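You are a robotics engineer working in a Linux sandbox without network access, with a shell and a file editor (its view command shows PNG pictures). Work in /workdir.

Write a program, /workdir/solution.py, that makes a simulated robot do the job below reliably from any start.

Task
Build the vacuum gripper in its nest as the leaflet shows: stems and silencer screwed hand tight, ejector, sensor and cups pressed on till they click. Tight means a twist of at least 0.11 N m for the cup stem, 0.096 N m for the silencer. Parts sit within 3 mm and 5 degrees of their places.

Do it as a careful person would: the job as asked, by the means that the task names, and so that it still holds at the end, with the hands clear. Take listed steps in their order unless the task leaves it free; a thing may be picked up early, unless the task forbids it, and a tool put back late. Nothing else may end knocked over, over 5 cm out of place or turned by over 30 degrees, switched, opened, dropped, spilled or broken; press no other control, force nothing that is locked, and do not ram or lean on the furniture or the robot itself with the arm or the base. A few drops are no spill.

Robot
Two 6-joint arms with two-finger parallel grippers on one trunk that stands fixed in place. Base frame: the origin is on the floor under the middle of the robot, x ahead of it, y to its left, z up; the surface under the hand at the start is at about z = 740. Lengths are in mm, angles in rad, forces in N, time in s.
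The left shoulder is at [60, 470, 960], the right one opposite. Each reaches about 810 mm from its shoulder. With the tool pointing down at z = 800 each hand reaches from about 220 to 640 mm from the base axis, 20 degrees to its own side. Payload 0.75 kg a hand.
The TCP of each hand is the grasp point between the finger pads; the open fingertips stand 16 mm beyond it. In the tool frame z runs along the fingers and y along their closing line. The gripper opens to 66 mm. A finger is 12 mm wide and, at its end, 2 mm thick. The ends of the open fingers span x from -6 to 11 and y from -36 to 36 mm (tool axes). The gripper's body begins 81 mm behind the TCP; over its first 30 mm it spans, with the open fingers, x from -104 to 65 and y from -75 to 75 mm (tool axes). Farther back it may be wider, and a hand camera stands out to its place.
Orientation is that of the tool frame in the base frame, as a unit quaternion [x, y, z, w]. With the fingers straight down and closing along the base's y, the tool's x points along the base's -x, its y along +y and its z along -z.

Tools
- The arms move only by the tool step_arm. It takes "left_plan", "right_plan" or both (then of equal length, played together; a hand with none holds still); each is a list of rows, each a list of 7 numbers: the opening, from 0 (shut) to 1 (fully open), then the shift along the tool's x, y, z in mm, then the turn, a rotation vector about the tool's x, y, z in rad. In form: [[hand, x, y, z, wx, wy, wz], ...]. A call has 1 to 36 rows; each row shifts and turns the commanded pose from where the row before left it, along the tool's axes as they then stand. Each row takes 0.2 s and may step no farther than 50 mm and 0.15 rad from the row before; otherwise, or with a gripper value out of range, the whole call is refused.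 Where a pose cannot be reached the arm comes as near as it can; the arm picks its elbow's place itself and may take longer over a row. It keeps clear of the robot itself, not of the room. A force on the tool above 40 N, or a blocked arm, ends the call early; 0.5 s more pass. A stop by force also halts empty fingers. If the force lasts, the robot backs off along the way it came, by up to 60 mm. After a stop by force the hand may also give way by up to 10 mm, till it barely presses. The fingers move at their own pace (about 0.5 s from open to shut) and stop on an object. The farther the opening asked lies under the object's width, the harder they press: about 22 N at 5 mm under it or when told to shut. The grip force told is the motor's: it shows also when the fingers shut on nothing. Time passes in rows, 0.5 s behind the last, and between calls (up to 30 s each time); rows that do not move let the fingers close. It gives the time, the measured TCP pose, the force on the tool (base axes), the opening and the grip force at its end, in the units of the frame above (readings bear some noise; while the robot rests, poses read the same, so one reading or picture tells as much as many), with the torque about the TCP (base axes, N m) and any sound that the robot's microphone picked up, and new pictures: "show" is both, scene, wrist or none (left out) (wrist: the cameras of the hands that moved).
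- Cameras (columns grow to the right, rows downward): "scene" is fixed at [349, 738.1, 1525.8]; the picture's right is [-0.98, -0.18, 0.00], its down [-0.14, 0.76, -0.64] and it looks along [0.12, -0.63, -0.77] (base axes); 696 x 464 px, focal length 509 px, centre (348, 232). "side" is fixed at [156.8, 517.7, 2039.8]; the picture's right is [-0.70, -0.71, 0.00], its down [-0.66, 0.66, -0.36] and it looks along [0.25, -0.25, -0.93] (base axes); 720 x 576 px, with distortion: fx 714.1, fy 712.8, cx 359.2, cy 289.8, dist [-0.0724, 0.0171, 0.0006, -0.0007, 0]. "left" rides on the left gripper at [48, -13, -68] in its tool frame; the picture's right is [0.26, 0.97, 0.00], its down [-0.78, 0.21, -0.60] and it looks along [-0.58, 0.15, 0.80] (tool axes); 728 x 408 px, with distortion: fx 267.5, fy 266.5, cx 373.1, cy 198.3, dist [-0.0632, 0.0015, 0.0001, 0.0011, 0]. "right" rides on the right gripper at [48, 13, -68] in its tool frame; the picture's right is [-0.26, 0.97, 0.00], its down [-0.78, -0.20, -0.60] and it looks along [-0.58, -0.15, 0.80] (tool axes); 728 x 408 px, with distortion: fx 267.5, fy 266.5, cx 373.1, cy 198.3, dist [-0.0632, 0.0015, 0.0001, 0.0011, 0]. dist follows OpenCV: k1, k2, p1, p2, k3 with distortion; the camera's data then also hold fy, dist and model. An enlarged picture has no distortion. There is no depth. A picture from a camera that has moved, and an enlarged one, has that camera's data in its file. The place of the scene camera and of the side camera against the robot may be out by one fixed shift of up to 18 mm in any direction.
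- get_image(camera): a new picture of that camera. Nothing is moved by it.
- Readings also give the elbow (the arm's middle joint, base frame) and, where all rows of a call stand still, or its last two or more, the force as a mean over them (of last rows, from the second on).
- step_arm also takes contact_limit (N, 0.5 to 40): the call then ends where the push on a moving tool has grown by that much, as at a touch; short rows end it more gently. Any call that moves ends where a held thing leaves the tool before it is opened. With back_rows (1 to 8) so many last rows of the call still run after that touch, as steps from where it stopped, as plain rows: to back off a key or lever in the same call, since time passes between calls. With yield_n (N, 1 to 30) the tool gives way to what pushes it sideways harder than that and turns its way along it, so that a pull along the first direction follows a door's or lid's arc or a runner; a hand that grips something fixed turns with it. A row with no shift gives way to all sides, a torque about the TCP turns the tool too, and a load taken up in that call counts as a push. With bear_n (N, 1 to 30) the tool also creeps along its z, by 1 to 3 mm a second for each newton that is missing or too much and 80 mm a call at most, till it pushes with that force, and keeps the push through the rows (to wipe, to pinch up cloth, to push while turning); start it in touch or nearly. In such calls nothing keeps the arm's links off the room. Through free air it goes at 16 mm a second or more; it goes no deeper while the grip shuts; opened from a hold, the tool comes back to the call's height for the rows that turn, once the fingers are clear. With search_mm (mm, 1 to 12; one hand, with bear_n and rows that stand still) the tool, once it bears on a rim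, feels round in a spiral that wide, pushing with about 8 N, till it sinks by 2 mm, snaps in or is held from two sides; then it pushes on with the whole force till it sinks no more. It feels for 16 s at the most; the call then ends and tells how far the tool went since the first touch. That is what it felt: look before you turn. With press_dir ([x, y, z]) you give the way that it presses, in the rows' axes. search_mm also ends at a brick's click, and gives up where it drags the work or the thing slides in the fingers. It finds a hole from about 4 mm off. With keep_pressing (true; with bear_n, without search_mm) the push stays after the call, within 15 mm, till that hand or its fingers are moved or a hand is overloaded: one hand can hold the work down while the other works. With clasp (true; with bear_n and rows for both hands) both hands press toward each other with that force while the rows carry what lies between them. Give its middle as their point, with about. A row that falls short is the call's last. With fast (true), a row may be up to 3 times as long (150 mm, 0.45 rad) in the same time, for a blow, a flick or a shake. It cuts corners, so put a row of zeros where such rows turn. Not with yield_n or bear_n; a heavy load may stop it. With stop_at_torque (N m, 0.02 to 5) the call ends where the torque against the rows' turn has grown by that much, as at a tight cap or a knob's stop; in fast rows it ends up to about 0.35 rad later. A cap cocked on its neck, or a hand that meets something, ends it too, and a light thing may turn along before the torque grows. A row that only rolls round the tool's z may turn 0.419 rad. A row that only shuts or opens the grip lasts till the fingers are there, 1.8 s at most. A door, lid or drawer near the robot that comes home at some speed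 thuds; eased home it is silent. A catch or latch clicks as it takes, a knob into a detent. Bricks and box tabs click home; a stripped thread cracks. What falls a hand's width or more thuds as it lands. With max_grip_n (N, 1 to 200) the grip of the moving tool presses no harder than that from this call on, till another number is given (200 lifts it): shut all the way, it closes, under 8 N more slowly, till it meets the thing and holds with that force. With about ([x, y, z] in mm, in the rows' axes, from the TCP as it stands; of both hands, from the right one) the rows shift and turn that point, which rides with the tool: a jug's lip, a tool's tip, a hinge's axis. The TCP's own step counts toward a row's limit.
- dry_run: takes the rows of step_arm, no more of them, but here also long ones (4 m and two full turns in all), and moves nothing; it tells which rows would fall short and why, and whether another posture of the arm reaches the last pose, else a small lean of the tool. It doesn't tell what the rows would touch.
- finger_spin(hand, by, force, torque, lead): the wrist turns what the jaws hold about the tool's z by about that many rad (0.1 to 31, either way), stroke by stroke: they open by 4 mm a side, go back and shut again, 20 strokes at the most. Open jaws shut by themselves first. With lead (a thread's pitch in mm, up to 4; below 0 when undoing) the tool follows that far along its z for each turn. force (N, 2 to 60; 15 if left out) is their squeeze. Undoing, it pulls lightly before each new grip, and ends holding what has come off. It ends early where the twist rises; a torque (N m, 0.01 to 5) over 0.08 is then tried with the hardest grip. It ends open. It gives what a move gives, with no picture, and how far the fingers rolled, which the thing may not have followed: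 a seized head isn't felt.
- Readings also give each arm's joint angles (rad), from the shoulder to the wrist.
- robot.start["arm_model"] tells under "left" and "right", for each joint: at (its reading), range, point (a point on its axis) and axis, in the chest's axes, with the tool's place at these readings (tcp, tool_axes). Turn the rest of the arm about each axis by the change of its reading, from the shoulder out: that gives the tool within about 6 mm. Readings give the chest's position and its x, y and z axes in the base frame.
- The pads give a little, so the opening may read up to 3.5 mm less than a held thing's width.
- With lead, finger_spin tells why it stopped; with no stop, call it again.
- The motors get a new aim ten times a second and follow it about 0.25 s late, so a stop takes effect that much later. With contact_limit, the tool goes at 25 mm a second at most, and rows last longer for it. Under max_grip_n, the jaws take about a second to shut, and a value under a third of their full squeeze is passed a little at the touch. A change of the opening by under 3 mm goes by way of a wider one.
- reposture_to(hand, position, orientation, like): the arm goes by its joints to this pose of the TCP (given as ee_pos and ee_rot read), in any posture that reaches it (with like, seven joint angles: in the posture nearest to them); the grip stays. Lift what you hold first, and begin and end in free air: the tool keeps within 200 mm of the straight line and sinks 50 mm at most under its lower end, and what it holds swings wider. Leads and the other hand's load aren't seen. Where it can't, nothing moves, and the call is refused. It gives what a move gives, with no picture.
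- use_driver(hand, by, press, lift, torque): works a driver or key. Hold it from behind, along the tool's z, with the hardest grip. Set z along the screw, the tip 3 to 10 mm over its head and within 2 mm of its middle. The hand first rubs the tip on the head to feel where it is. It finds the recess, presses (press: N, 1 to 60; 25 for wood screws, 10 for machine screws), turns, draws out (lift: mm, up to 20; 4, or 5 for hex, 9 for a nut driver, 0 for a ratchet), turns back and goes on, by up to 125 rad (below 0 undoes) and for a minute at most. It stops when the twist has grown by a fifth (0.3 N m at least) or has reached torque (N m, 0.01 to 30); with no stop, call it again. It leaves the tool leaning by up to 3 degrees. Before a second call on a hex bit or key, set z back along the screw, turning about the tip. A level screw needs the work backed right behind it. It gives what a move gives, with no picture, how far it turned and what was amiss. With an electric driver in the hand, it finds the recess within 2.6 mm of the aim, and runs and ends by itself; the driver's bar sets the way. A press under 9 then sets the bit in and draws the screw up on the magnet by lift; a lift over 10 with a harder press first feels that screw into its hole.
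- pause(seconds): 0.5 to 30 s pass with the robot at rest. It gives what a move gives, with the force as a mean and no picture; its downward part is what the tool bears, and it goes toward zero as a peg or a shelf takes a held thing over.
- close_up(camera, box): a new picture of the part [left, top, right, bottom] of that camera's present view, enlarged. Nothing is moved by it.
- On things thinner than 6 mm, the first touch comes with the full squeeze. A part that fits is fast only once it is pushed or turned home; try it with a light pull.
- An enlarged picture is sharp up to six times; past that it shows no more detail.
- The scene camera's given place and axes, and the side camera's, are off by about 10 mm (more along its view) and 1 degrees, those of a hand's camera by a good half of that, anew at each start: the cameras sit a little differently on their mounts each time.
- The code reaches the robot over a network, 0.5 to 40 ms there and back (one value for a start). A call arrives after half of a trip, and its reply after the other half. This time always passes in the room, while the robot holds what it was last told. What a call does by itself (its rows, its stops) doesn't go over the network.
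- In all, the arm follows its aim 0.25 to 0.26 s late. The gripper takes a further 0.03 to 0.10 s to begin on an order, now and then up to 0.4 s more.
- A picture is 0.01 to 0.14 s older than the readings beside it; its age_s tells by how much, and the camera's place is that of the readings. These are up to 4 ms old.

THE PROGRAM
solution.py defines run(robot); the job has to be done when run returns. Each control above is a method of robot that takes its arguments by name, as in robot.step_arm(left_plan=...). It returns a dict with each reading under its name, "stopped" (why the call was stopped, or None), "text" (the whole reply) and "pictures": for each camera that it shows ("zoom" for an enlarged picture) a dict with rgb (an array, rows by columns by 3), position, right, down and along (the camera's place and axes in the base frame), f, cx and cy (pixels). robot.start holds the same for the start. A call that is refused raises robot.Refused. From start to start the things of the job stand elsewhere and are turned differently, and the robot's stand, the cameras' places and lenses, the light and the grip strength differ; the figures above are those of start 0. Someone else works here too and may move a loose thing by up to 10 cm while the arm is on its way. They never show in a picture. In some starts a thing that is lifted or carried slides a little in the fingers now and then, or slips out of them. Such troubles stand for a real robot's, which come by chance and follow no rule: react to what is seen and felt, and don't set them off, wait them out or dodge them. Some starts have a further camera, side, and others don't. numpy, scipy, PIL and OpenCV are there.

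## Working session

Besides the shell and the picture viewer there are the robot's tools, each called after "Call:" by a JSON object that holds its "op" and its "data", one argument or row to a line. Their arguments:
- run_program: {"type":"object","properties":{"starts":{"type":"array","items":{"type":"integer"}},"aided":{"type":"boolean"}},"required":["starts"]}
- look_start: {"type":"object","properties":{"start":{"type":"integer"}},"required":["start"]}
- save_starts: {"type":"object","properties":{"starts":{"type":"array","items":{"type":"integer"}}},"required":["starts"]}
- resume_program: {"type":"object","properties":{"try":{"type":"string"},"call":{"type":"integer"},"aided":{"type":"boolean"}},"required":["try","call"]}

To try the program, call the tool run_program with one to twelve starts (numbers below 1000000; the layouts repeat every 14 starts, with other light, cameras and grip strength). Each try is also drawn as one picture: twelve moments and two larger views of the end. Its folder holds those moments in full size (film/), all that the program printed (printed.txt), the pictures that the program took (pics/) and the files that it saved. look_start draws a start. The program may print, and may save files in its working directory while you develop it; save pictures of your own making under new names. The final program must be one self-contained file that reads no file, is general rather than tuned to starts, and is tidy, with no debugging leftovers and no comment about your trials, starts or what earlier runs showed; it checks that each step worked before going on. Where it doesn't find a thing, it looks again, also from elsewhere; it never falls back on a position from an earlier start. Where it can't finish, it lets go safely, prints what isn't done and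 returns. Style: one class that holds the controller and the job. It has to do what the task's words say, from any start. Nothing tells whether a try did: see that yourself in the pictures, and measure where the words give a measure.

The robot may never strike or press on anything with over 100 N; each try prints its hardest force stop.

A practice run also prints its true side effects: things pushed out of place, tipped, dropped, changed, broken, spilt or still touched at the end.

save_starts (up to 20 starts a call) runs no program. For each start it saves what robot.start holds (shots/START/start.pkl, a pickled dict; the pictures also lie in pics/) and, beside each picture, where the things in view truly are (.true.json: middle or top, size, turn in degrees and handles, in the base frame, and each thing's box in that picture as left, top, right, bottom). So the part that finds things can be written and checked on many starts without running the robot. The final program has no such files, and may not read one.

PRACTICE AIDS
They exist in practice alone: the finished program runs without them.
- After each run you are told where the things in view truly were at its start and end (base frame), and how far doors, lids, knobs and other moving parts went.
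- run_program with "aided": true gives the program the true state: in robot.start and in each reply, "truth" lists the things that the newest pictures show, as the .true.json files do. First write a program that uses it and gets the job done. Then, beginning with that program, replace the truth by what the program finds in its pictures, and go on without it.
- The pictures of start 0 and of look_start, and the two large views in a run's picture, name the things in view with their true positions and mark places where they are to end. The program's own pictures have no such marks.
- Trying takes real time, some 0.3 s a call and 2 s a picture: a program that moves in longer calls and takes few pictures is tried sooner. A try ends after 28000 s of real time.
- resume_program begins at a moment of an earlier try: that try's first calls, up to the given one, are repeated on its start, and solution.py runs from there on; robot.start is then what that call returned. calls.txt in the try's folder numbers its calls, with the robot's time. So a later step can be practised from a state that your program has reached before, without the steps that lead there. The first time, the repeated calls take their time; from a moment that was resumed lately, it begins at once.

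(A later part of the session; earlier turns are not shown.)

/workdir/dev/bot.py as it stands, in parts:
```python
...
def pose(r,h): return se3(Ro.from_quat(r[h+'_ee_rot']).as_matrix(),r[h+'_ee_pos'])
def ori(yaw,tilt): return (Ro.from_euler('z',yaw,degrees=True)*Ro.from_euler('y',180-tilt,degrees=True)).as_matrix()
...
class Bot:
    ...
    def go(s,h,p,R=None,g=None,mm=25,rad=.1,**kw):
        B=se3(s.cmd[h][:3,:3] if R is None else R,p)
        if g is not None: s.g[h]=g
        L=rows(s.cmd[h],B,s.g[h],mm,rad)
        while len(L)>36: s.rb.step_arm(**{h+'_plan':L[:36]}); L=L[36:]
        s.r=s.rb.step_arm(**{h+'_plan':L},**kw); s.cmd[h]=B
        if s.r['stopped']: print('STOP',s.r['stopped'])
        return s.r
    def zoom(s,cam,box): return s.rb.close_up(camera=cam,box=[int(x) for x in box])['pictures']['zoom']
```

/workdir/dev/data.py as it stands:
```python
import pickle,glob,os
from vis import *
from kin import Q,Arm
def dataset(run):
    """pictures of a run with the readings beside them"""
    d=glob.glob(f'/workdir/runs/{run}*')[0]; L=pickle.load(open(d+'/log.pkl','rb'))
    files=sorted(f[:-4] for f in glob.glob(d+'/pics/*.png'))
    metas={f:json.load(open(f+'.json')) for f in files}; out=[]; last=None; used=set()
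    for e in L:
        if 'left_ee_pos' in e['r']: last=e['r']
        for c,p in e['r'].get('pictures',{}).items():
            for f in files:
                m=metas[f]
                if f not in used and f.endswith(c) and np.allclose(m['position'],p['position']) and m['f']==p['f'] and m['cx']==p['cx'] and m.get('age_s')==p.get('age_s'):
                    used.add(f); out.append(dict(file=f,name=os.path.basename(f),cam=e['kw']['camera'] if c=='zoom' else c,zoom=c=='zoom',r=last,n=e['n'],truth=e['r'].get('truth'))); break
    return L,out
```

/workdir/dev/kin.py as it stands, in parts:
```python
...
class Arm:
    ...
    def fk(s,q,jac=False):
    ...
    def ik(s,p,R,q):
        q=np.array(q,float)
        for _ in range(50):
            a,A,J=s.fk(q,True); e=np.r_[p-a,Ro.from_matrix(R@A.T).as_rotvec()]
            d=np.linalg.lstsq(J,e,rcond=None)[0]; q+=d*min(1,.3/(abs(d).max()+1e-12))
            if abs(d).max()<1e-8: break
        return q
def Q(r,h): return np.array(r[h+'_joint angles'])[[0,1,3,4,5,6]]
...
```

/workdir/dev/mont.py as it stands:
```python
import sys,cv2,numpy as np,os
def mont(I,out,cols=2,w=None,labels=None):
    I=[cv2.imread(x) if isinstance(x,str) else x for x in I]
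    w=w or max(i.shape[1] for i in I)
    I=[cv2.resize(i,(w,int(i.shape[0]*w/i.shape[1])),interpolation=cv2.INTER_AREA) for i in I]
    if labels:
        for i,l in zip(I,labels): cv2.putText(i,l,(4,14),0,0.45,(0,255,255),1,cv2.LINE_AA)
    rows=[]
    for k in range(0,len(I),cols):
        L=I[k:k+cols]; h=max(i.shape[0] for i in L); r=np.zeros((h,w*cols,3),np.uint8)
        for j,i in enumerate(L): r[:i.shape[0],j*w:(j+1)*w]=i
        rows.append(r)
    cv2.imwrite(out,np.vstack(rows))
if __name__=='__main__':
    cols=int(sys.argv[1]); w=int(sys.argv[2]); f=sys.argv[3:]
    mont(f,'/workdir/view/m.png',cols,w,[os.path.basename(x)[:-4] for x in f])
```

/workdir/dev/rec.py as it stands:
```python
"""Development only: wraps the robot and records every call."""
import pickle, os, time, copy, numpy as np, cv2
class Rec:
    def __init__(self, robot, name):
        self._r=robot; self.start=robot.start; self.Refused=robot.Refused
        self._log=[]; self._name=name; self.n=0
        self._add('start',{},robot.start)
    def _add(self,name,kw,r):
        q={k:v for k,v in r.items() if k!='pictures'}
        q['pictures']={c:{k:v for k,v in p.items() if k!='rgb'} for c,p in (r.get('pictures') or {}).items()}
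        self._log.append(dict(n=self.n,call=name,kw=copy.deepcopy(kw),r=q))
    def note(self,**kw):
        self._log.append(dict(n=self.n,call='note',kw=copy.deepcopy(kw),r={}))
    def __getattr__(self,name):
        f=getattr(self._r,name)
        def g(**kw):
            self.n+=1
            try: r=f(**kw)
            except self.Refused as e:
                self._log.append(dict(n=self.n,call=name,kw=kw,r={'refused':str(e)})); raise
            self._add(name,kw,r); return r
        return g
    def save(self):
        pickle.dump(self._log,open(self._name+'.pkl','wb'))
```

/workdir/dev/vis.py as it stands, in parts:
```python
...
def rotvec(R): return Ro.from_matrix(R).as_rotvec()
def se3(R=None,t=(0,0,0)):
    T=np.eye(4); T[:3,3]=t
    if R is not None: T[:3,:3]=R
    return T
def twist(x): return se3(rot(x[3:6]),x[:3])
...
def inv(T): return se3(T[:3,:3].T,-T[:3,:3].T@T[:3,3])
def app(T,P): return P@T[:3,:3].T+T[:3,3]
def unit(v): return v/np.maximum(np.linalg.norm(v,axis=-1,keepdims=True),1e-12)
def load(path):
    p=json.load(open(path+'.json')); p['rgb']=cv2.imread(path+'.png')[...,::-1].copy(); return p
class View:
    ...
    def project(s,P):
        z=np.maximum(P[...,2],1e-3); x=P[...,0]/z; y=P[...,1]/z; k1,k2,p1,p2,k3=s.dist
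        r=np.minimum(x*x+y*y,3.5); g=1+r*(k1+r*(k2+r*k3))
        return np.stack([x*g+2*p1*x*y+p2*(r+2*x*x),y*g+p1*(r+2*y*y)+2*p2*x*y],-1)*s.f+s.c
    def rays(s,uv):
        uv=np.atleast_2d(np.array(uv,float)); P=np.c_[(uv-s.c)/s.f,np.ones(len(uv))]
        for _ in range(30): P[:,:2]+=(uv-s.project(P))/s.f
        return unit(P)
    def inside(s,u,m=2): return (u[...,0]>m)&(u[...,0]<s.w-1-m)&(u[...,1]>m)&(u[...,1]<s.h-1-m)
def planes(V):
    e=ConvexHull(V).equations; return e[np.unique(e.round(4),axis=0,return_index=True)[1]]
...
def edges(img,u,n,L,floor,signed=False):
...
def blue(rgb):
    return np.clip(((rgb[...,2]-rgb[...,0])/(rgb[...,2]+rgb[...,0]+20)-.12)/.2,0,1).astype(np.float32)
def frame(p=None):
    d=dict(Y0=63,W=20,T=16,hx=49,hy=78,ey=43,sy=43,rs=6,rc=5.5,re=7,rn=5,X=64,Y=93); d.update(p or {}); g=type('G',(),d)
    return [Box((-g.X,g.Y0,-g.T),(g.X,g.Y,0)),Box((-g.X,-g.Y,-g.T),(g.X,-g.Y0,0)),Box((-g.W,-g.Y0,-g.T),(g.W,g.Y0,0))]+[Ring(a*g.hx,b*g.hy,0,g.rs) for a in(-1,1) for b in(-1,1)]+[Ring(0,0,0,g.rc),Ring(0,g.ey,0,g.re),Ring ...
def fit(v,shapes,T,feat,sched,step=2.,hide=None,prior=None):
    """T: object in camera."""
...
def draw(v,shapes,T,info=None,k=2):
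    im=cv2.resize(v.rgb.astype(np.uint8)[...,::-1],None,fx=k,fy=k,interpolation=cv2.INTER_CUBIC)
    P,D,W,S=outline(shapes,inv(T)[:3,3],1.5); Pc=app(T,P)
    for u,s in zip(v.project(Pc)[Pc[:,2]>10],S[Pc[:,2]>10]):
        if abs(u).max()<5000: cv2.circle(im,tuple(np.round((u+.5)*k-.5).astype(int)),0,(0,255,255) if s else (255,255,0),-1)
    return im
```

```bash
cd /workdir; cat > dev/bundle_frame.py <<'EOF'
import sys,time; sys.path.insert(0,'dev')
from data import *
np.set_printoptions(precision=2,suppress=True,linewidth=200)
F=se3(t=(524,150,794)); sh,par=frame({'T':17,'rn':4.5})
L,D=dataset('004')
D=[d for d in D if d['cam']=='left' and 2<=int(d['name'][:3])<=48]
for d in D:
    v=d['v']=View(load(d['file'])); k=2 if d['zoom'] else 1
    T0=inv(v.T)@se3(t=(0,-12,-5))@F
    d['T'],d['i']=fit(v,sh,T0,blue(v.rgb),[(40*k,1),(30*k,1),(20,1),(12,1),(6,1),(3,0),(2,0)],prior=np.array([10,10,10,.1,.1,.1]))
names=['T','Y0','W','hx','hy','ey','sy','rs','rc','re','rn','X']
def dP(P,g):
    J=np.zeros((len(P),3,len(names))); n=names.index; eq=lambda a,b:abs(a-b)<1e-6
    ring=np.zeros(len(P),bool)
    for (x,y,r,kx,ky) in [(a*g['hx'],b*g['hy'],'rs','hx','hy') for a in(-1,1) for b in(-1,1)]+[(0,0,'rc',None,None),(0,g['ey'],'re',None,'ey'),(0,-g['sy'],'rn',None,'sy')]:
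        d=P-[x,y,0]; m=eq(np.linalg.norm(d,axis=1),g[r]); ring|=m
        J[m,:,n(r)]=unit(d[m])
        if kx: J[m,0,n(kx)]=np.sign(x)
        if ky: J[m,1,n(ky)]=np.sign(y)
    J[eq(P[:,2],-g['T']),2,n('T')]=-1
    for k,ax in[('Y0',1),('W',0),('X',0)]:
        m=eq(abs(P[:,ax]),g[k])&~ring; J[m,ax,n(k)]=np.sign(P[m,ax])
    return J
for title,sub in [('zoom',[d for d in D if d['zoom']]),('wide',[d for d in D if not d['zoom']][:18])]:
  g=dict(par)
  for rep in range(6):
    sh,_=frame(g); H=np.zeros((len(names)+1,)*2); b=np.zeros(len(names)+1)
    for d in sub:
        v=d['v']; T,i=fit(v,sh,d['T'],None,[(3,0),(2,0)]); d['T']=T; d['i']=i; P,m,n=i['P'],i['m'],i['nrm']
        res=lambda X,P:((v.project(app(X,P))-m)*n).sum(1); r=res(T,P)
        A=np.stack([(res(twist(e*h)@T,P)-r)/h for e,h in zip(np.eye(6),[1e-3]*3+[1e-5]*3)],1)
        J=dP(P,g); B=np.stack([(res(T,P+1e-3*J[...,k])-r)/1e-3 for k in range(len(names))]+[i['S']*1.],1)
        w=1/(1+(r/.6)**2); A,B,r=A*w[:,None],B*w[:,None],r*w
        Pr=lambda M:M-A@np.linalg.lstsq(A,M,rcond=None)[0]
        B=Pr(B); H+=B.T@B; b+=B.T@Pr(r)
    x=-np.linalg.solve(H,b)
    for k,dx in zip(names,x): g[k]+=dx
  print(title,{k:round(float(g[k]),2) for k in names},'bias',x[-1],np.mean([d['i']['rms'] for d in sub]))
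d=[d for d in D if d['zoom']][2]
im=draw(d['v'],frame(par)[0],d['T'],k=2)
for m,n,r in zip(d['i']['m'],d['i']['nrm'],d['i']['r']): cv2.line(im,tuple((m*2).astype(int)),tuple(((m-n*r*8)*2).astype(int)),(0,0,255),1)
cv2.imwrite('view/m.png',im)
EOF
python3 dev/bundle_frame.py
```

```text
zoom {'T': 17.19, 'Y0': 63.28, 'W': 19.99, 'hx': 49.26, 'hy': 78.26, 'ey': 43.25, 'sy': 42.85, 'rs': 6.12, 'rc': 5.65, 're': 7.0, 'rn': 4.76, 'X': 64.02} bias -0.023552647744363237 0.3907692289641114
wide {'T': 17.17, 'Y0': 63.07, 'W': 20.04, 'hx': 49.09, 'hy': 78.16, 'ey': 43.06, 'sy': 43.05, 'rs': 5.74, 'rc': 5.19, 're': 6.66, 'rn': 4.47, 'X': 63.94} bias -0.10901037660551678 0.38387796853581285
```

View /workdir/view/m.png

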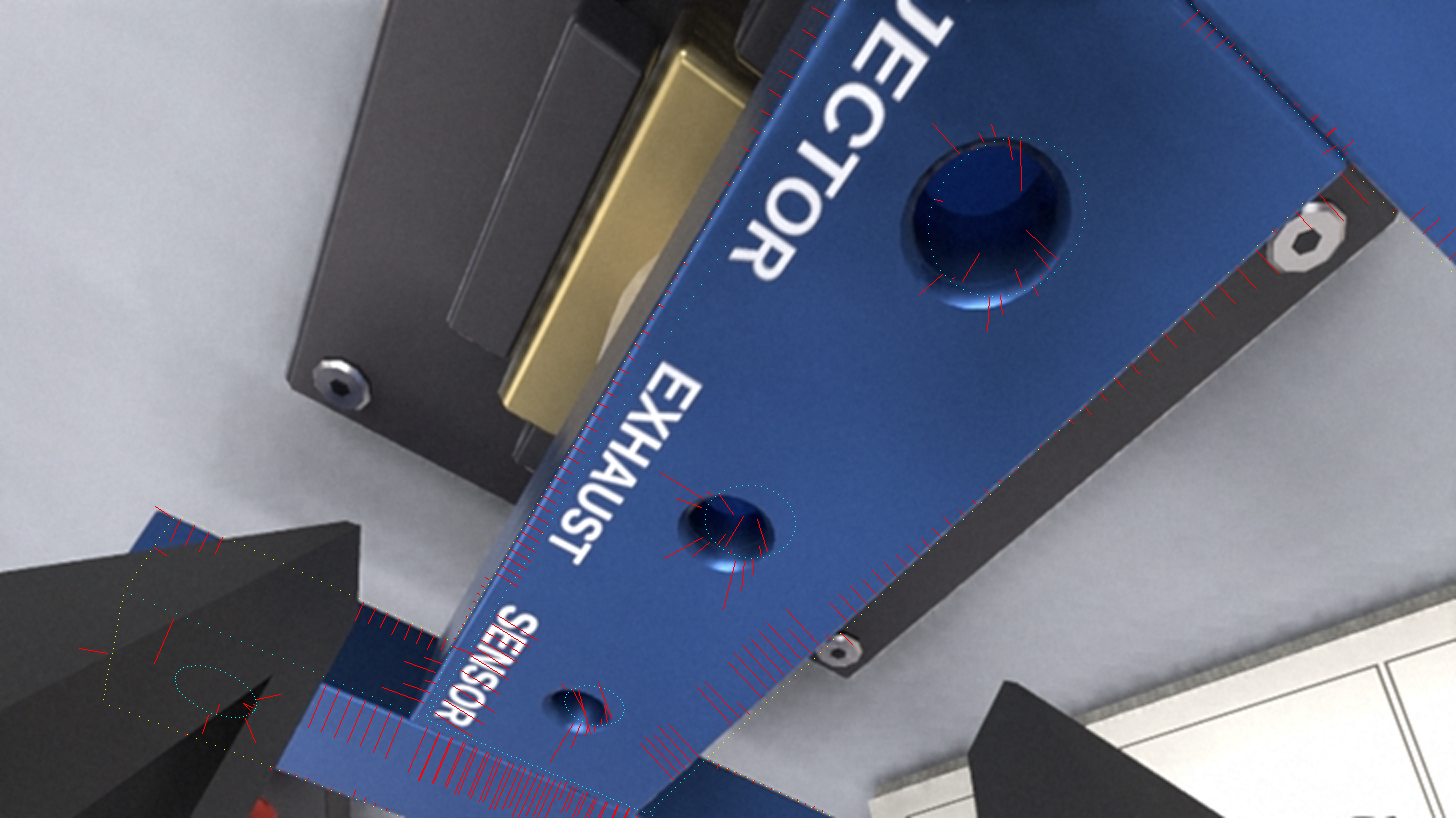

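```bash
cd /workdir; sed -i "s/d=dict(Y0=63,W=20,T=16,hx=49,hy=78,ey=43,sy=43,rs=6,rc=5.5,re=7,rn=5,X=64,Y=93)/d=dict(Y0=63,W=20,T=17.2,hx=49,hy=78,ey=43,sy=43,rs=5.9,rc=5.4,re=6.8,rn=4.6,X=64,Y=93)/" dev/vis.py; cat > dev/kinfit.py <<'EOF'
import sys,time; sys.path.insert(0,'dev')
from data import *
from bot import pose
from scipy.optimize import least_squares
np.set_printoptions(precision=2,suppress=True,linewidth=200)
F=se3(t=(524,150,794)); sh,par=frame()
L,D0=dataset('004')
for h in['left','right']:
  D=[d for d in D0 if d['cam']==h and not d['zoom'] and (2<=int(d['name'][:3])<=48 or 80<=int(d['name'][:3])<=86)]
  arm=Arm(L[0]['r'],h)
  M=[inv(pose(d['r'],h))@View(load(d['file'])).T for d in D]
  M=se3(Ro.from_matrix([m[:3,:3] for m in M]).mean().as_matrix(),np.mean([m[:3,3] for m in M],0)); print(M.round(4))
  for d in D:
    v=d['v']=View(load(d['file'])); best=None
    for off in ([(0,-14,-7),(0,-18,0)] if h=='left' else [(a,b,c) for a in(-15,0,15) for b in(-15,0,15) for c in (0,)]):
      T,i=fit(v,sh,inv(v.T)@se3(t=off)@F,blue(v.rgb),[(40,1),(30,1),(20,1),(12,1),(6,1),(3,0),(2,0)],prior=np.array([10,10,10,.1,.1,.1]))
      if i and(best is None or i['good']>best[1]['good']): best=T,i
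    d['T'],d['i']=best; d['C']=F@inv(d['T']); X=v.T@inv(M); d['q']=arm.ik(X[:3,3],X[:3,:3],Q(d['r'],h)); d['X']=X
  def model(x,d):
    q=d['q']; p,R,J=arm.fk(q,True); tau=-J[2]
    p,R=arm.fk(q+x[:6]+np.r_[0,x[12]*tau[1]/500,x[13]*tau[2]/300,x[15]*tau[3]/100,x[14]*tau[4]/100,0])
    return se3(R,p)@twist(x[6:12])@M
  def res(x,use):
    r=[]
    for d in D:
      C=model(x,d)@inv(M); Cm=d['C']@inv(M); r.append(np.r_[Cm[:3,3]-C[:3,3],rotvec(Cm[:3,:3]@C[:3,:3].T)*150])
    return np.r_[np.ravel(r),x/np.r_[[.05]*6,[5]*3,[.015]*3,[.03 if use else 1e-6]*4]*.5]
  for use in(0,1):
    o=least_squares(res,np.zeros(16),args=(use,),loss='soft_l1',f_scale=.5,x_scale='jac')
    r=o.fun[:-16].reshape(-1,6); r[:,3:]*=57.3/150
    print(h,'joint deg',np.degrees(o.x[:6]),'mount',o.x[6:9],np.degrees(o.x[9:12]),'sag',np.degrees(o.x[12:]),'rms',np.sqrt((r**2).mean(0)))
  for d,e in zip(D,r): print(d['name'],d['i']['n'],d['i']['good'],e,np.degrees(d['q']).round(0))
EOF
python3 dev/kinfit.py
```

```text
[[  0.26  -0.78  -0.58  46.83]
 [  0.97   0.2    0.15 -12.5 ]
 [ -0.    -0.6    0.8  -68.97]
 [  0.     0.     0.     1.  ]]
left joint deg [-0.98  0.82 -0.97  1.43  2.25 -3.46] mount [ 6.93  4.77 -8.28] [-0.49 -0.05  0.2 ] sag [-0.  0. -0. -0.] rms [0.54 1.01 1.4  0.36 0.45 0.17]
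left joint deg [-0.96  1.37 -1.72  1.42  2.24 -3.45] mount [ 6.75  4.85 -9.42] [-0.47 -0.04  0.2 ] sag [-0.43  0.81 -0.55 -0.21] rms [0.56 1.02 1.35 0.35 0.42 0.15]
002_left 971 663 [-0.9   1.1   1.59 -0.05 -0.01  0.12] [36. 34. 64.  0. 82.  0.]
004_left 936 669 [-0.41  0.4  -0.66 -0.13 -0.03 -0.19] [38. 29. 76. -8. 67. 40.]
005_left 793 652 [ 0.26 -0.58 -0.08  0.09  0.03  0.02] [ 31.  25.  84.  15.  58. -46.]
007_left 980 368 [ 0.5   1.58  5.01 -0.11  0.63  0.03] [30. 29. 86.  0. 64. -0.]
008_left 826 475 [-0.52 -0.26  0.13  0.19 -0.05  0.04] [32. 26. 96. -9. 51. 43.]
010_left 975 709 [-0.22 -0.22 -0.07  0.02 -0.09  0.02] [ 24.  22. 103.  20.  42. -54.]
012_left 979 390 [-0.98  2.28  3.1   0.    0.69  0.08] [30. 33. 85.  1. 61. -1.]
013_left 785 384 [-0.13  0.3   0.04  0.19  0.24  0.08] [33. 30. 94. -9. 48. 43.]
014_left 972 702 [-0.16  0.13 -0.36  0.16  0.29  0.2 ] [ 25.  27. 101.  21.  39. -55.]
016_left 879 238 [ 1.31 -1.35  3.69  1.37  1.92 -0.27] [26. 43. 64.  0. 73. -1.]
018_left 456 329 [ 0.45 -0.99  0.46  0.   -0.02  0.08] [29. 39. 76. -8. 58. 41.]
019_left 889 508 [ 1.06 -0.78 -0.   -0.02  0.17  0.09] [ 22.  34.  84.  18.  48. -50.]
021_left 825 580 [ 0.23 -0.81  0.25 -0.15 -0.18 -0.04] [35. 51. 52.  0. 78. -0.]
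022_left 844 457 [ 0.41 -1.3   0.4   0.26  0.04  0.05] [37. 45. 67. -8. 61. 40.]
023_left 698 479 [ 0.48 -0.91 -0.69  0.17  0.14  0.15] [ 30.  40.  76.  17.  51. -49.]
026_left 848 572 [ 0.08  0.77  0.46 -0.27 -0.16 -0.35] [43. 52. 49.  0. 79. -1.]
027_left 957 534 [-0.12  0.54 -0.29 -0.1  -0.03 -0.06] [46. 46. 65. -8. 62. 40.]
028_left 508 317 [-0.53  1.16  0.46  0.07  0.49 -0.14] [ 39.  41.  74.  17.  52. -48.]
030_left 851 692 [ 0.04  0.12 -0.04 -0.25 -0.21 -0.21] [39. 49. 43.  1. 88. -1.]
031_left 925 663 [-0.28 -0.59 -0.12  0.02 -0.05 -0.03] [42. 42. 60. -7. 70. 39.]
033_left 482 410 [-0.36  0.2   0.49  0.02  0.12 -0.07] [ 35.  36.  70.  15.  59. -46.]
035_left 294 197 [ 0.08 -1.86 -0.27  0.3  -0.25  0.07] [38. 54. 46.  1. 63. -1.]
036_left 549 413 [ 0.73 -1.55 -0.68  0.02 -0.01  0.04] [ 42.  55.  44. -14.  64.  43.]
037_left 328 246 [ 0.74  0.44 -0.24 -0.69 -0.07  0.17] [ 34.  55.  44.  15.  64. -44.]
039_left 722 535 [ 0.74 -1.03  0.15 -0.38 -0.12 -0.34] [36. 54. 42.  1. 79. -1.]
041_left 771 527 [ 0.58 -1.9  -0.31  0.4   0.06  0.01] [38. 50. 51. -7. 71. 39.]
042_left 446 357 [ 0.42  0.84 -0.34 -0.59  0.16  0.14] [ 32.  44.  62.  15.  59. -45.]
044_left 965 646 [ 0.71  0.85 -0.6  -0.29 -0.24 -0.31] [41. 31. 77.  0. 72. -1.]
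045_left 960 636 [-0.32  0.36 -0.27  0.21  0.05  0.05] [43. 25. 88. -8. 58. 41.]
046_left 787 519 [-0.31 -0.05 -0.51  0.24  0.04 -0.01] [ 35.  21.  95.  18.  50. -51.]
[[ -0.26  -0.78  -0.58  46.86]
 [  0.97  -0.21  -0.15  12.38]
 [ -0.    -0.6    0.8  -68.36]
 [  0.     0.     0.     1.  ]]
right joint deg [ 1.59  0.17  0.03 -3.89  0.09 -0.08] mount [-0.45 -5.48  0.58] [ 0.55  0.48 -0.01] sag [ 0.  0.  0. -0.] rms [1.01 2.29 1.19 0.27 0.47 0.29]
right joint deg [ 1.64 -0.8   0.68 -3.89 -0.27 -0.04] mount [-0.26 -6.02  1.07] [ 0.57  0.68 -0.  ] sag [ 0.65 -0.31  0.1  -0.41] rms [1.05 2.25 1.25 0.28 0.46 0.28]
080_right 975 663 [-0.53  0.82  0.26  0.09 -0.01 -0.05] [52. 42. 52.  0. 86.  7.]
081_right 974 666 [-1.47 -0.5  -0.51 -0.43 -0.15 -0.17] [54. 46. 52. -1. 66.  4.]
082_right 972 618 [ 1.   -0.08 -0.22  0.03 -0.05  0.1 ] [53. 48. 55.  1. 48. -3.]
084_right 964 643 [ 0.6  -0.    0.2   0.02  0.02  0.07] [53. 40. 73.  3. 49. -8.]
085_right 976 444 [ 0.42 -5.39  2.93  0.47  1.04  0.63] [57. 49. 47. -8. 61. 19.]
086_right 975 500 [-1.63  0.72 -0.61 -0.2  -0.43 -0.1 ] [ 57.  53.  36.   1.  86. -13.]
```

```bash
cd /workdir; cat > solution.py <<'EOF'
import sys, os, time; sys.path.insert(0,'/workdir/dev')
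from bot import *
def run(robot):
    b=Bot(robot)
    b.go('right',[330,-330,980],ori(20,0))
    b.go('left',[330,600,900],ori(30,-10))
    for g in(1,.66,.33,0):
        b.go('left',b.cmd['left'][:3,3],g=g); b.go('left',b.cmd['left'][:3,3],show='wrist'); b.zoom('left',[240,90,480,260]); print(b.r['left_gripper_width'])
    b.go('left',[380,60,850],ori(-52,0),g=.33)
    b.go('right',[300,-120,900],ori(52,20))
    b.go('right',[320,-60,880],ori(60,55),show='both'); 
    def look():
        v=View(b.rb.get_image(camera='right')['pictures']['right']); u=v.project(app(inv(v.T),pose(b.r,'left')[:3,3]+[0,0,40])); print(u)
        b.zoom('right',[u[0]-130,u[1]-75,u[0]+130,u[1]+75])
    for yaw in(-30,-75,-120,150-360):
        b.go('left',[380,60,850],ori(yaw,0)); look()
    b.rb.save()
EOF
```

```text
(no output)
```

Call:
{"op": "run_program", "data": {
  "starts": [0],
  "aided": true
}}

```text
start 0: the program ran to its end; ended at 32 s after 29 calls; force stops 0; side effects: none; picture: runs/005_start0/film.png
truly, at the start (base frame, mm): silencer middle [539.0, 382.0, 770.0], turned -95.0 degrees; ejector cartridge middle [544.0, 436.0, 764.0], turned -95.0 degrees; vacuum sensor middle [535.0, 329.0, 766.0], turned -95.0 degrees; cup stem middle [414.0, 479.0, 771.0], turned -101.0 degrees; cup stem middle [404.0, 432.0, 771.0], turned -101.0 degrees; cup stem middle [395.0, 385.0, 771.0], turned -101.0 degrees; cup stem middle [385.0, 337.0, 771.0], turned -101.0 degrees; suction cup middle [479.0, -10.0, 773.0], turned -76.0 degrees; suction cup middle [495.0, -74.0, 773.0], turned -76.0 degrees; suction cup middle [510.0, -138.0, 773.0], turned -76.0 degrees; suction cup middle [526.0, -202.0, 773.0], turned -76.0 degrees; cup holder middle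 [502.0, -106.0, 752.0], turned -76.0 degrees; gripper frame middle [524.0, 150.0, 771.0], turned -90.0 degrees; stem holder middle [399.0, 408.0, 749.0], turned -101.0 degrees; fittings holder middle [539.0, 382.0, 749.0], turned -95.0 degrees
truly, at the end (base frame, mm): silencer middle [539.0, 382.0, 770.0], turned -95.0 degrees; ejector cartridge middle [544.0, 436.0, 764.0], turned -95.0 degrees; vacuum sensor middle [535.0, 329.0, 766.0], turned -95.0 degrees; cup stem middle [414.0, 479.0, 771.0], turned -101.0 degrees; cup stem middle [404.0, 432.0, 771.0], turned -101.0 degrees; cup stem middle [395.0, 385.0, 771.0], turned -101.0 degrees; cup stem middle [385.0, 337.0, 771.0], turned -101.0 degrees; suction cup middle [479.0, -10.0, 773.0], turned -76.0 degrees; suction cup middle [495.0, -74.0, 773.0], turned -76.0 degrees; suction cup middle [510.0, -138.0, 773.0], turned -76.0 degrees; suction cup middle [526.0, -202.0, 773.0], turned -76.0 degrees; gripper frame middle [524.0, 150.0, 771.0], turned -90.0 degrees; cup holder middle [502.0, -106.0, 752.0], turned -76.0 degrees; stem holder middle [399.0, 408.0, 749.0], turned -101.0 degrees; fittings holder middle [539.0, 382.0, 749.0], turned -95.0 degrees; leaflet middle [768.0, 229.0, 873.0], turned -108.0 degrees
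65.9
44.0
22.1
0.0
[426.71 211.99]
[426.67 212.28]
[426.81 214.03]
[424.92 214.99]
```

```bash
cd /workdir/runs/005*/pics; ls *zoom.png; python3 /workdir/dev/mont.py 2 728 $(ls *zoom.png | sed -n '1p;3p;5,8p')
```

```text
006_zoom.png
009_zoom.png
012_zoom.png
016_zoom.png
023_zoom.png
026_zoom.png
030_zoom.png
033_zoom.png
```

View /workdir/view/m.png

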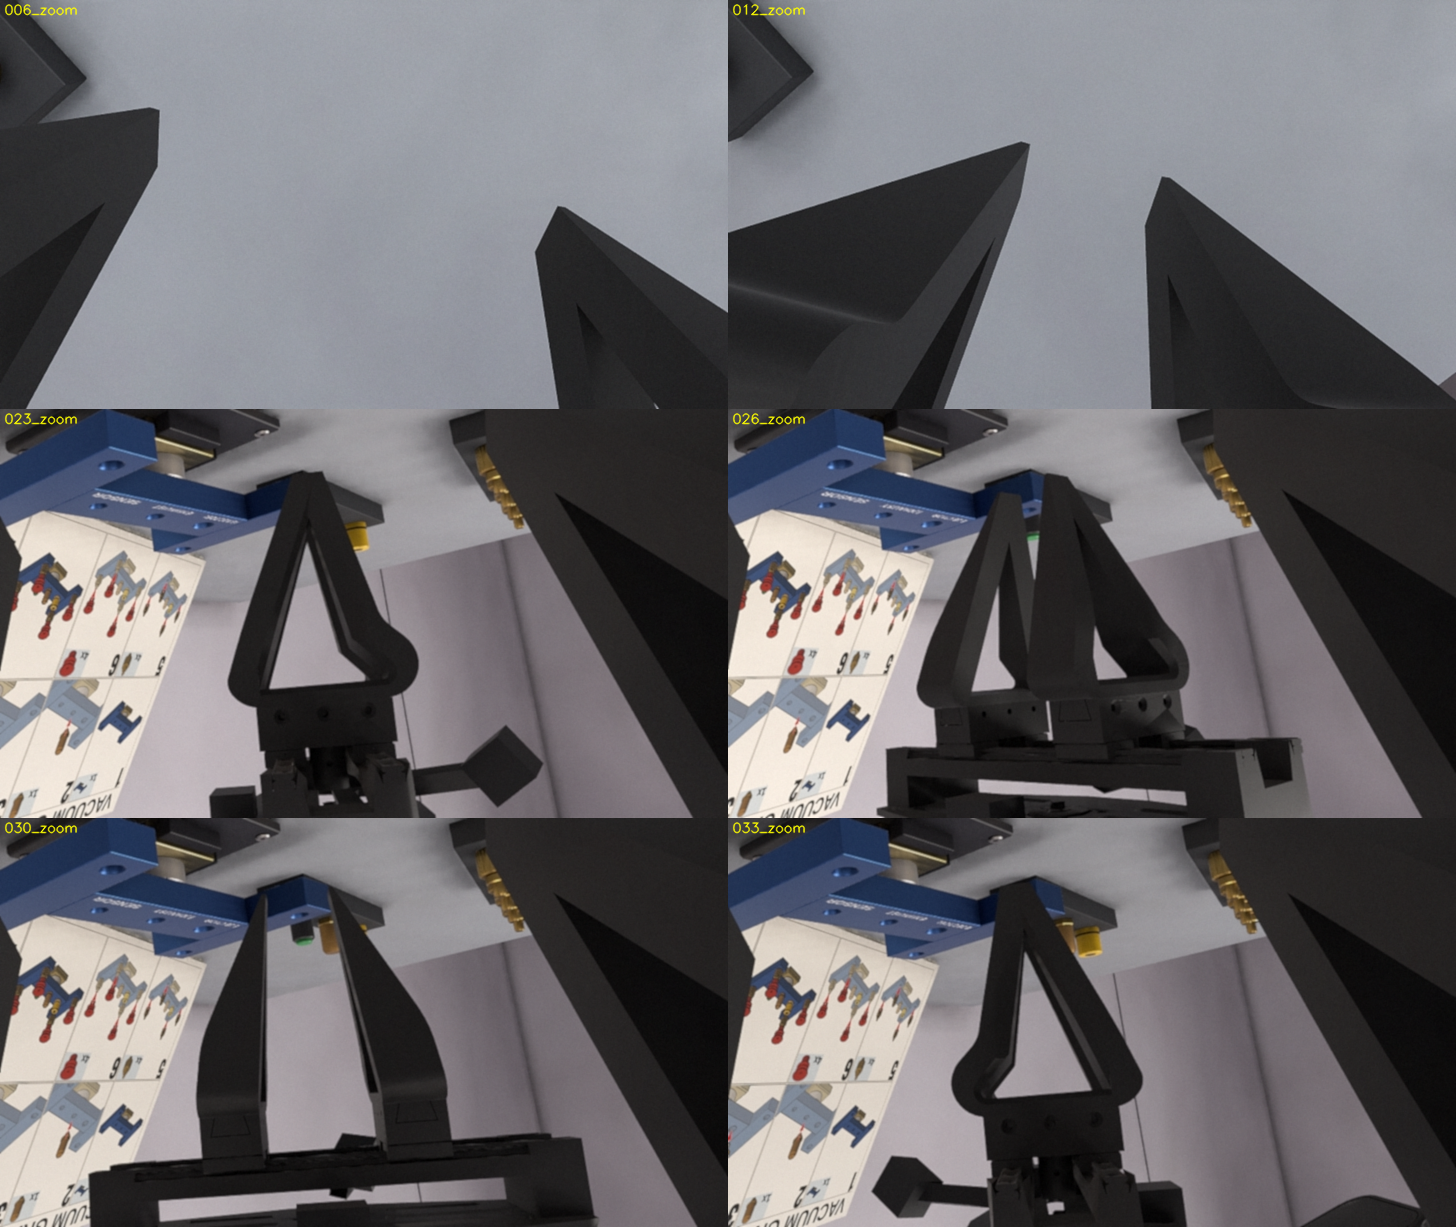

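```bash
cd /workdir; cat > dev/fing.py <<'EOF'
import sys,time; sys.path.insert(0,'dev')
from data import *
from bot import pose
from scipy.optimize import least_squares
np.set_printoptions(precision=2,suppress=True,linewidth=200)
L,D=dataset('005')
Z=[d for d in D if d['zoom'] and d['cam']=='left']; W=[d for d in D if not d['zoom'] and d['cam']=='left'][1:5]
M=inv(pose(Z[0]['r'],'left'))@View(load(Z[0]['file'])).T
Mt=twist(np.r_[6.9,4.8,-8.3,np.radians([-.49,-.05,.2])])@M
def tri(obs,Mt):
    def res(x): return np.ravel([v.project(app(inv(Mt),np.array([x[0],s*(w/2+x[1]),x[2]])))-u for v,w,s,u in obs])
    o=least_squares(res,[0,0,10.]); return o.x,np.abs(o.fun).max()
V=[View(load(d['file'])) for d in Z]
for nm,s,a,b in[('A',-1,(159,110),(301,144)),('B',-1,(157,166),(292,198)),('A',1,(558,206),(434,177)),('B',1,(535,252),(417,225)),('Aout',-1,(150,107),(294,142)),('hollow',-1,(104,203),(266,238)),('hollow',1,(577,305),(441,275))]:
    print(nm,s,tri([(V[0],65.9,s,a),(V[2],22.1,s,b)],Mt))
# silhouettes cut with the pad plane
for v,w,s,U in [(V[0],65.9,-1,[(159,110),(157,166),(27,408)]),(V[0],65.9,1,[(558,206),(535,252),(559,408),(728,408)]),(V[2],22.1,-1,[(301,144),(292,198),(217,408)]),(V[2],22.1,1,[(434,177),(417,225),(423,408)])]:
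    r=v.rays(U)@Mt[:3,:3].T; c=Mt[:3,3]; print(w,s,(c+r*((s*w/2-c[1])/r[:,1])[:,None]).tolist())
print([d['name'] for d in W])
from mont import mont
I=[]
for d in W:
    im=cv2.imread(d['file']+'.png'); im=np.clip(im*1.8,0,255).astype(np.uint8)
    for x in range(0,728,50): cv2.line(im,(x,0),(x,407),(0,120,0),1); cv2.putText(im,str(x),(x+2,30),0,.35,(0,0,255))
    for y in range(0,408,50): cv2.line(im,(0,y),(727,y),(0,120,0),1); cv2.putText(im,str(y),(2,y+12),0,.35,(0,0,255))
    I.append(im)
mont(I,'view/m.png',2)
EOF
python3 dev/fing.py | sed -E 's/([0-9]\.[0-9])[0-9]+/\1/g'
```

```text
A -1 (array([ 8.2, -0.0, 13.1 ]), np.float64(0.7))
B -1 (array([-1.2, -0.2, 12.3]), np.float64(1.5))
A 1 (array([ 7.9, -0.0, 12.4]), np.float64(0.4))
B 1 (array([-1.9 , -0.1, 12.4]), np.float64(0.9))
Aout -1 (array([ 8.8,  1.  , 12.2 ]), np.float64(1.0))
hollow -1 (array([ 2.0,  1.8, -4.8]), np.float64(1.1))
hollow 1 (array([ 1.3 ,  1.9, -4.8]), np.float64(1.3))
65.9 -1 [[8.2, -32.9, 13.4], [-1.7, -32.9, 13.5], [-5.9, -32.9, -32.9]]
65.9 1 [[7.8, 32.9, 12.4], [-2.2, 32.9, 12.6], [-8.2, 32.9, -17.8], [18.6, 32.9, -39.5]]
22.1 -1 [[6.6, -11.0, 16.0], [-8.4, -11.0, 23.2], [25.7, -11.0, -54.2]]
22.1 1 [[7.9, 11.0, 12.5], [-2.2, 11.0, 13.2], [-4.6, 11.0, -25.0]]
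['005_left', '008_left', '011_left', '015_left']
```

View /workdir/view/m.png

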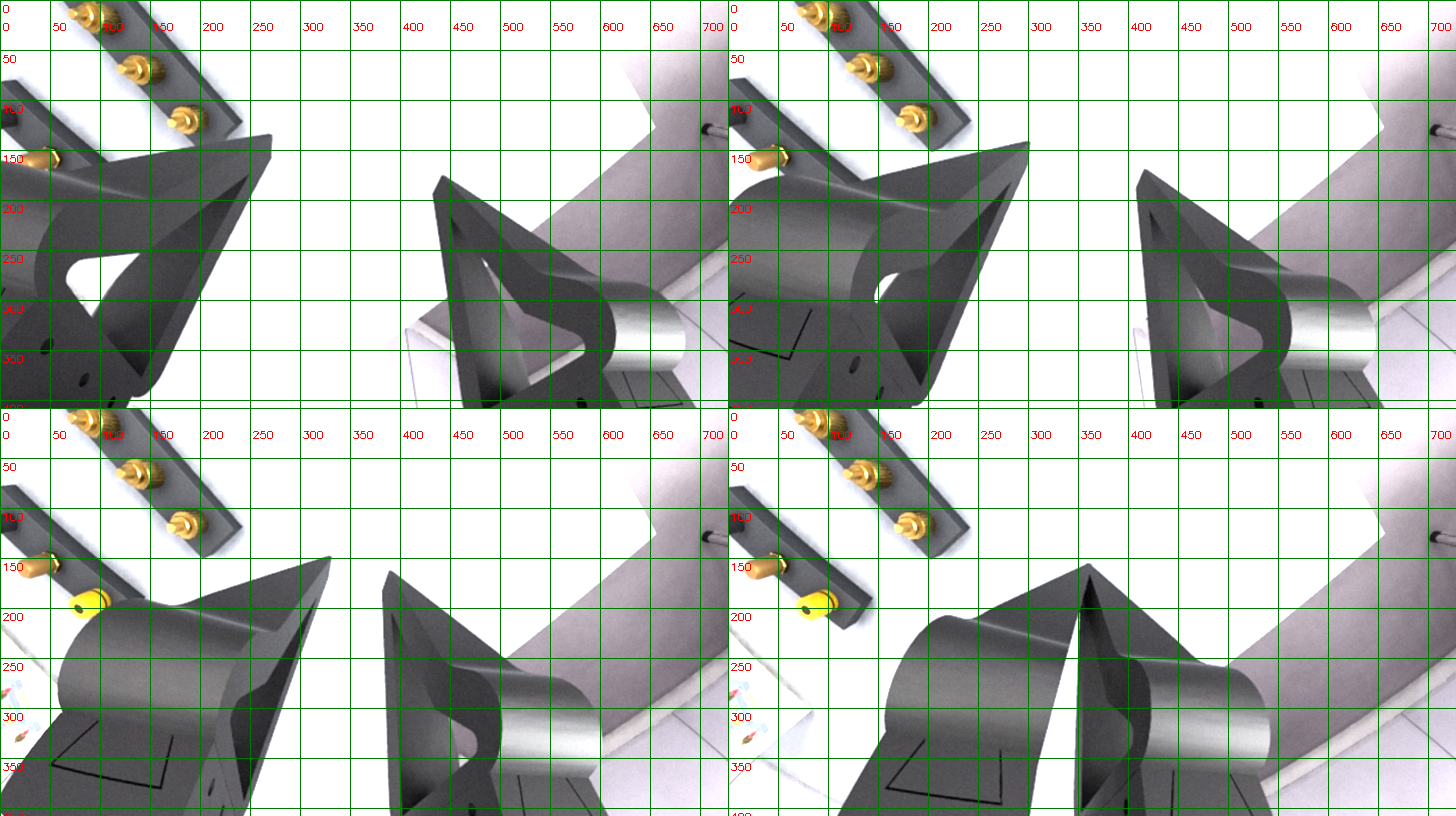

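```bash
cd /workdir; cat > dev/stiff.py <<'EOF'
import sys,time; sys.path.insert(0,'dev')
from data import *
from bot import pose
np.set_printoptions(precision=2,suppress=True,linewidth=200)
X=[];Y=[];G=[];V=[]
for run in['003','004','005']:
    L=pickle.load(open(glob.glob(f'runs/{run}*/log.pkl')[0],'rb')); h='left'
    arm=Arm(L[0]['r'],h); C=pose(L[0]['r'],h); qp=Q(L[0]['r'],h)
    for e in L:
        if e['call']=='step_arm' and h+'_plan' in e['kw']:
            for r in e['kw'][h+'_plan']: C=C@twist(r[1:])
            r=e['r']; A=pose(r,h); q=arm.ik(A[:3,3],A[:3,:3],Q(r,h)); qc=arm.ik(C[:3,3],C[:3,:3],q)
            J=arm.fk(q,True)[2]; J[:3]/=1000
            X.append(q-qc); Y.append(J.T@np.r_[r[h+'_ft_force'],r[h+'_torque']]); G.append(-J[2]); V.append(qc-qp); qp=qc
X,Y,G,V=map(np.array,(X,Y,G,V))
for j in range(6):
    cols=[X[:,j],np.ones(len(X))]+([G[:,j]] if j in(1,2,3,4) else [])+([G[:,4]] if j in(1,2) else [])
    A=np.stack(cols,1); c=np.linalg.lstsq(A,Y[:,j],rcond=None)[0]
    up=V[:,j]>.04; dn=V[:,j]<-.04
    print(j,'kp,const,g',c,'res',np.std(Y[:,j]-A@c),'| err mrad up',X[up,j].mean()*1e3,X[up,j].std()*1e3,'down',X[dn,j].mean()*1e3,X[dn,j].std()*1e3,'| tau up',Y[up,j].mean(),Y[up,j].std(),'down',Y[dn,j].mean(),Y[dn,j].std())
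for j in(1,2):
  for s in(1,-1):
    m=s*V[:,j]>.02; A=np.c_[np.ones(m.sum()),G[m,j]]; c=np.linalg.lstsq(A,X[m,j]*1e3,rcond=None)[0]; print(j,s,c,np.std(A@c-X[m,j]*1e3))
EOF
python3 dev/stiff.py | sed -E 's/([0-9]\.[0-9][0-9])[0-9]+/\1/g'
cat >> dev/vis.py <<'EOF'
class Poly:
    def __init__(s,V,keep=None):
        s.V=V=np.array(V,float); s.keep=keep; h=ConvexHull(V); s.solids=[planes(V)]; s.E=[]
        for a,(tri,nb) in enumerate(zip(h.simplices,h.neighbors)):
            for k,b in enumerate(nb):
                if a<b and h.equations[a,:3]@h.equations[b,:3]<.999: s.E.append((*V[np.delete(tri,k)],h.equations[a],h.equations[b]))
    def contour(s,c,step):
        out=[]
        for p,q,a,b in s.E:
            if (a[:3]@c+a[3]>0)==(b[:3]@c+b[3]>0): continue
            l=np.linalg.norm(q-p); n=int(l/step)
            if l<3: continue
            P=np.linspace(p+(q-p)/l*.5,q-(q-p)/l*.5,max(n,2))
            if s.keep: P=P[s.keep(P)]
            out.append((P,np.tile((q-p)/l,(len(P),1)),np.tile(a[:3]+b[:3],(len(P),1)),np.ones(len(P),bool)))
        return out
EOF
cat > dev/fing2.py <<'EOF'
import sys,time; sys.path.insert(0,'dev')
from data import *
from bot import pose
from scipy.optimize import least_squares
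np.set_printoptions(precision=2,suppress=True,linewidth=200)
L,D=dataset('005')
Z=[d for d in D if d['zoom'] and d['cam']=='left']; W=[d for d in D if not d['zoom'] and d['cam']=='left'][1:5]
M=inv(pose(Z[0]['r'],'left'))@View(load(Z[0]['file'])).T
Mt=twist(np.r_[6.9,4.8,-4.8,np.radians([-.49,-.05,.2])])@M
# lines: tip edge A-B, far inner edge B-Bb, near outer edge Ao-Aob
def dark(rgb): return np.clip((95-rgb.mean(2))/40,0,1).astype(np.float32)
x=np.array([8,16,-2,16,-16,5,8.5,1,15.8,21,20.])
def lines(x): return [((x[0],0,x[1]),(x[2],0,x[3])),((x[2],0,x[3]),(x[4],x[5],-25)),((x[6],x[7],x[8]),(x[9],x[10],-22))]
views=[(View(load(d['file'])),d['r']['left_gripper_width'],d['zoom']) for d in Z[:3]+W[:3]]
def pts(x,w,s,k):
    p,q=np.array(lines(x)[k],float); P=p+(q-p)*np.linspace(.1,.9,40 if k else 12)[:,None]; P[:,1]=s*(w/2+P[:,1]); return P
for Ls in(40,25,15,8,4,3):
    obs=[]
    for v,w,z in views:
        for s in(-1,1):
            for k in range(3):
                u=v.project(app(inv(Mt),pts(x,w,s,k))); t=unit(u[-1]-u[0]); n=np.tile([-t[1],t[0]],(len(u),1))
                cen=v.project(app(inv(Mt),np.array([3,s*(w/2+4),0]))); n*=np.sign((u[0]-cen)@n[0])
                off,ok,g=edges(dark(v.rgb) if Ls>5 else -v.rgb.mean(2)/100,u,n,Ls if z else max(2,Ls/3),.2,True); ok&=v.inside(u)
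                obs.append((v,w,s,k,ok,u+off[:,None]*n,n))
    x0=x.copy()
    res=lambda x:np.concatenate([(((v.project(app(inv(Mt),pts(x,w,s,k)))-m)*n).sum(1))[ok] for v,w,s,k,ok,m,n in obs]+[(x-x0)*.3,[(x[1]-16)*20,(x[3]-16)*20,(x[8]-15.8)*20]])
    o=least_squares(res,x,loss='cauchy',f_scale=max(.5,Ls/8)); x=o.x; print(x,np.median(abs(o.fun)))
for v,w,s,k,ok,m,n in obs[:18]:
    r=(((v.project(app(inv(Mt),pts(x,w,s,k)))-m)*n).sum(1))[ok]; print(w,s,k,ok.sum(),r[[0,len(r)//2,-1]] if len(r) else '',end=' | ')
EOF
python3 dev/fing2.py
```

```text
0 kp,const,g [-3.11  0.06] res 0.32 | err mrad up 10.85 51.22 down 1.82 10.98 | tau up -0.03 0.34 down 0.16 0.33
1 kp,const,g [-2.88 -1.24  3.24 -4.67] res 1.01 | err mrad up -8.09 19.05 down 16.89 9.95 | tau up 0.25 0.81 down 0.35 1.32
2 kp,const,g [  5.54  -4.25  17.15 -32.45] res 1.95 | err mrad up -2.44 11.07 down 71.32 146.50 | tau up -0.85 1.97 down 2.30 0.68
3 kp,const,g [ 0.02 -0.    3.02] res 0.11 | err mrad up -65.70 278.58 down 45.80 122.36 | tau up -0.11 0.14 down 0.02 0.09
4 kp,const,g [ -0.68   0.32 -10.42] res 1.45 | err mrad up -107.33 247.25 down -1.64 8.48 | tau up 1.24 1.14 down -0.34 1.46
5 kp,const,g [-0.04  0.01] res 0.03 | err mrad up -9.99 187.95 down 97.93 293.31 | tau up 0.02 0.03 down -0.01 0.03
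1 1 [-43.62  72.36] 18.33
1 -1 [13.52  5.69] 10.00
2 1 [-32.59 101.18] 10.51
2 -1 [  936.45 -3028.63] 130.23
[  8.01  16.07  -2.19  16.1  -18.41   4.87   7.31   5.89  15.81  12.72  27.35] 0.8194211191048155
[  8.62  16.08  -2.25  16.13 -18.37   4.85   7.06   3.88  15.8   14.    21.21] 0.7049929216489494
[  9.06  16.03  -2.23  16.49 -18.43   4.86   7.     3.95  15.8   13.61  22.27] 0.6231196222581593
[ 10.6   16.01  -2.2   16.5  -19.03   5.02   7.01   3.81  15.8   13.55  22.37] 0.5593934880476111
[ 21.09  16.    -2.33  16.76 -18.57   4.53   7.1    3.78  15.8   13.7   22.23] 0.30767191807348443
[ 21.29  16.    -2.32  16.8  -18.57   4.54   7.1    3.78  15.8   13.71  22.22] 0.3314012107164079
65.9 -1 0 6 [-1.01 -0.82 -0.47] | 65.9 -1 1 40 [1.59 2.69 4.11] | 65.9 -1 2 0  | 65.9 1 0 5 [0.42 0.56 0.65] | 65.9 1 1 27 [ 0.25 -0.06  0.02] | 65.9 1 2 29 [-0.05 -0.26 -0.41] | 44.0 -1 0 6 [-1.19 -0.82 -0.98] | 44.0 -1 1 38 [0.39 1.05 1.8 ] | 44.0 -1 2 32 [-2.6  -3.35 -4.2 ] | 44.0 1 0 5 [0.05 0.07 0.07] | 44.0 1 1 29 [-0.06 -0.41 -0.79] | 44.0 1 2 40 [ 0.08  0.   -0.02] | 22.1 -1 0 5 [-1.11 -1.28 -1.29] | 22.1 -1 1 36 [-0.65 -0.43 -0.14] | 22.1 -1 2 40 [ 0.03 -0.08 -0.08] | 22.1 1 0 5 [-0.36 -0.46 -0.43] | 22.1 1 1 30 [-0.57 -0.79 -1.11] | 22.1 1 2 40 [0.3  0.67 0.95] | 
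```

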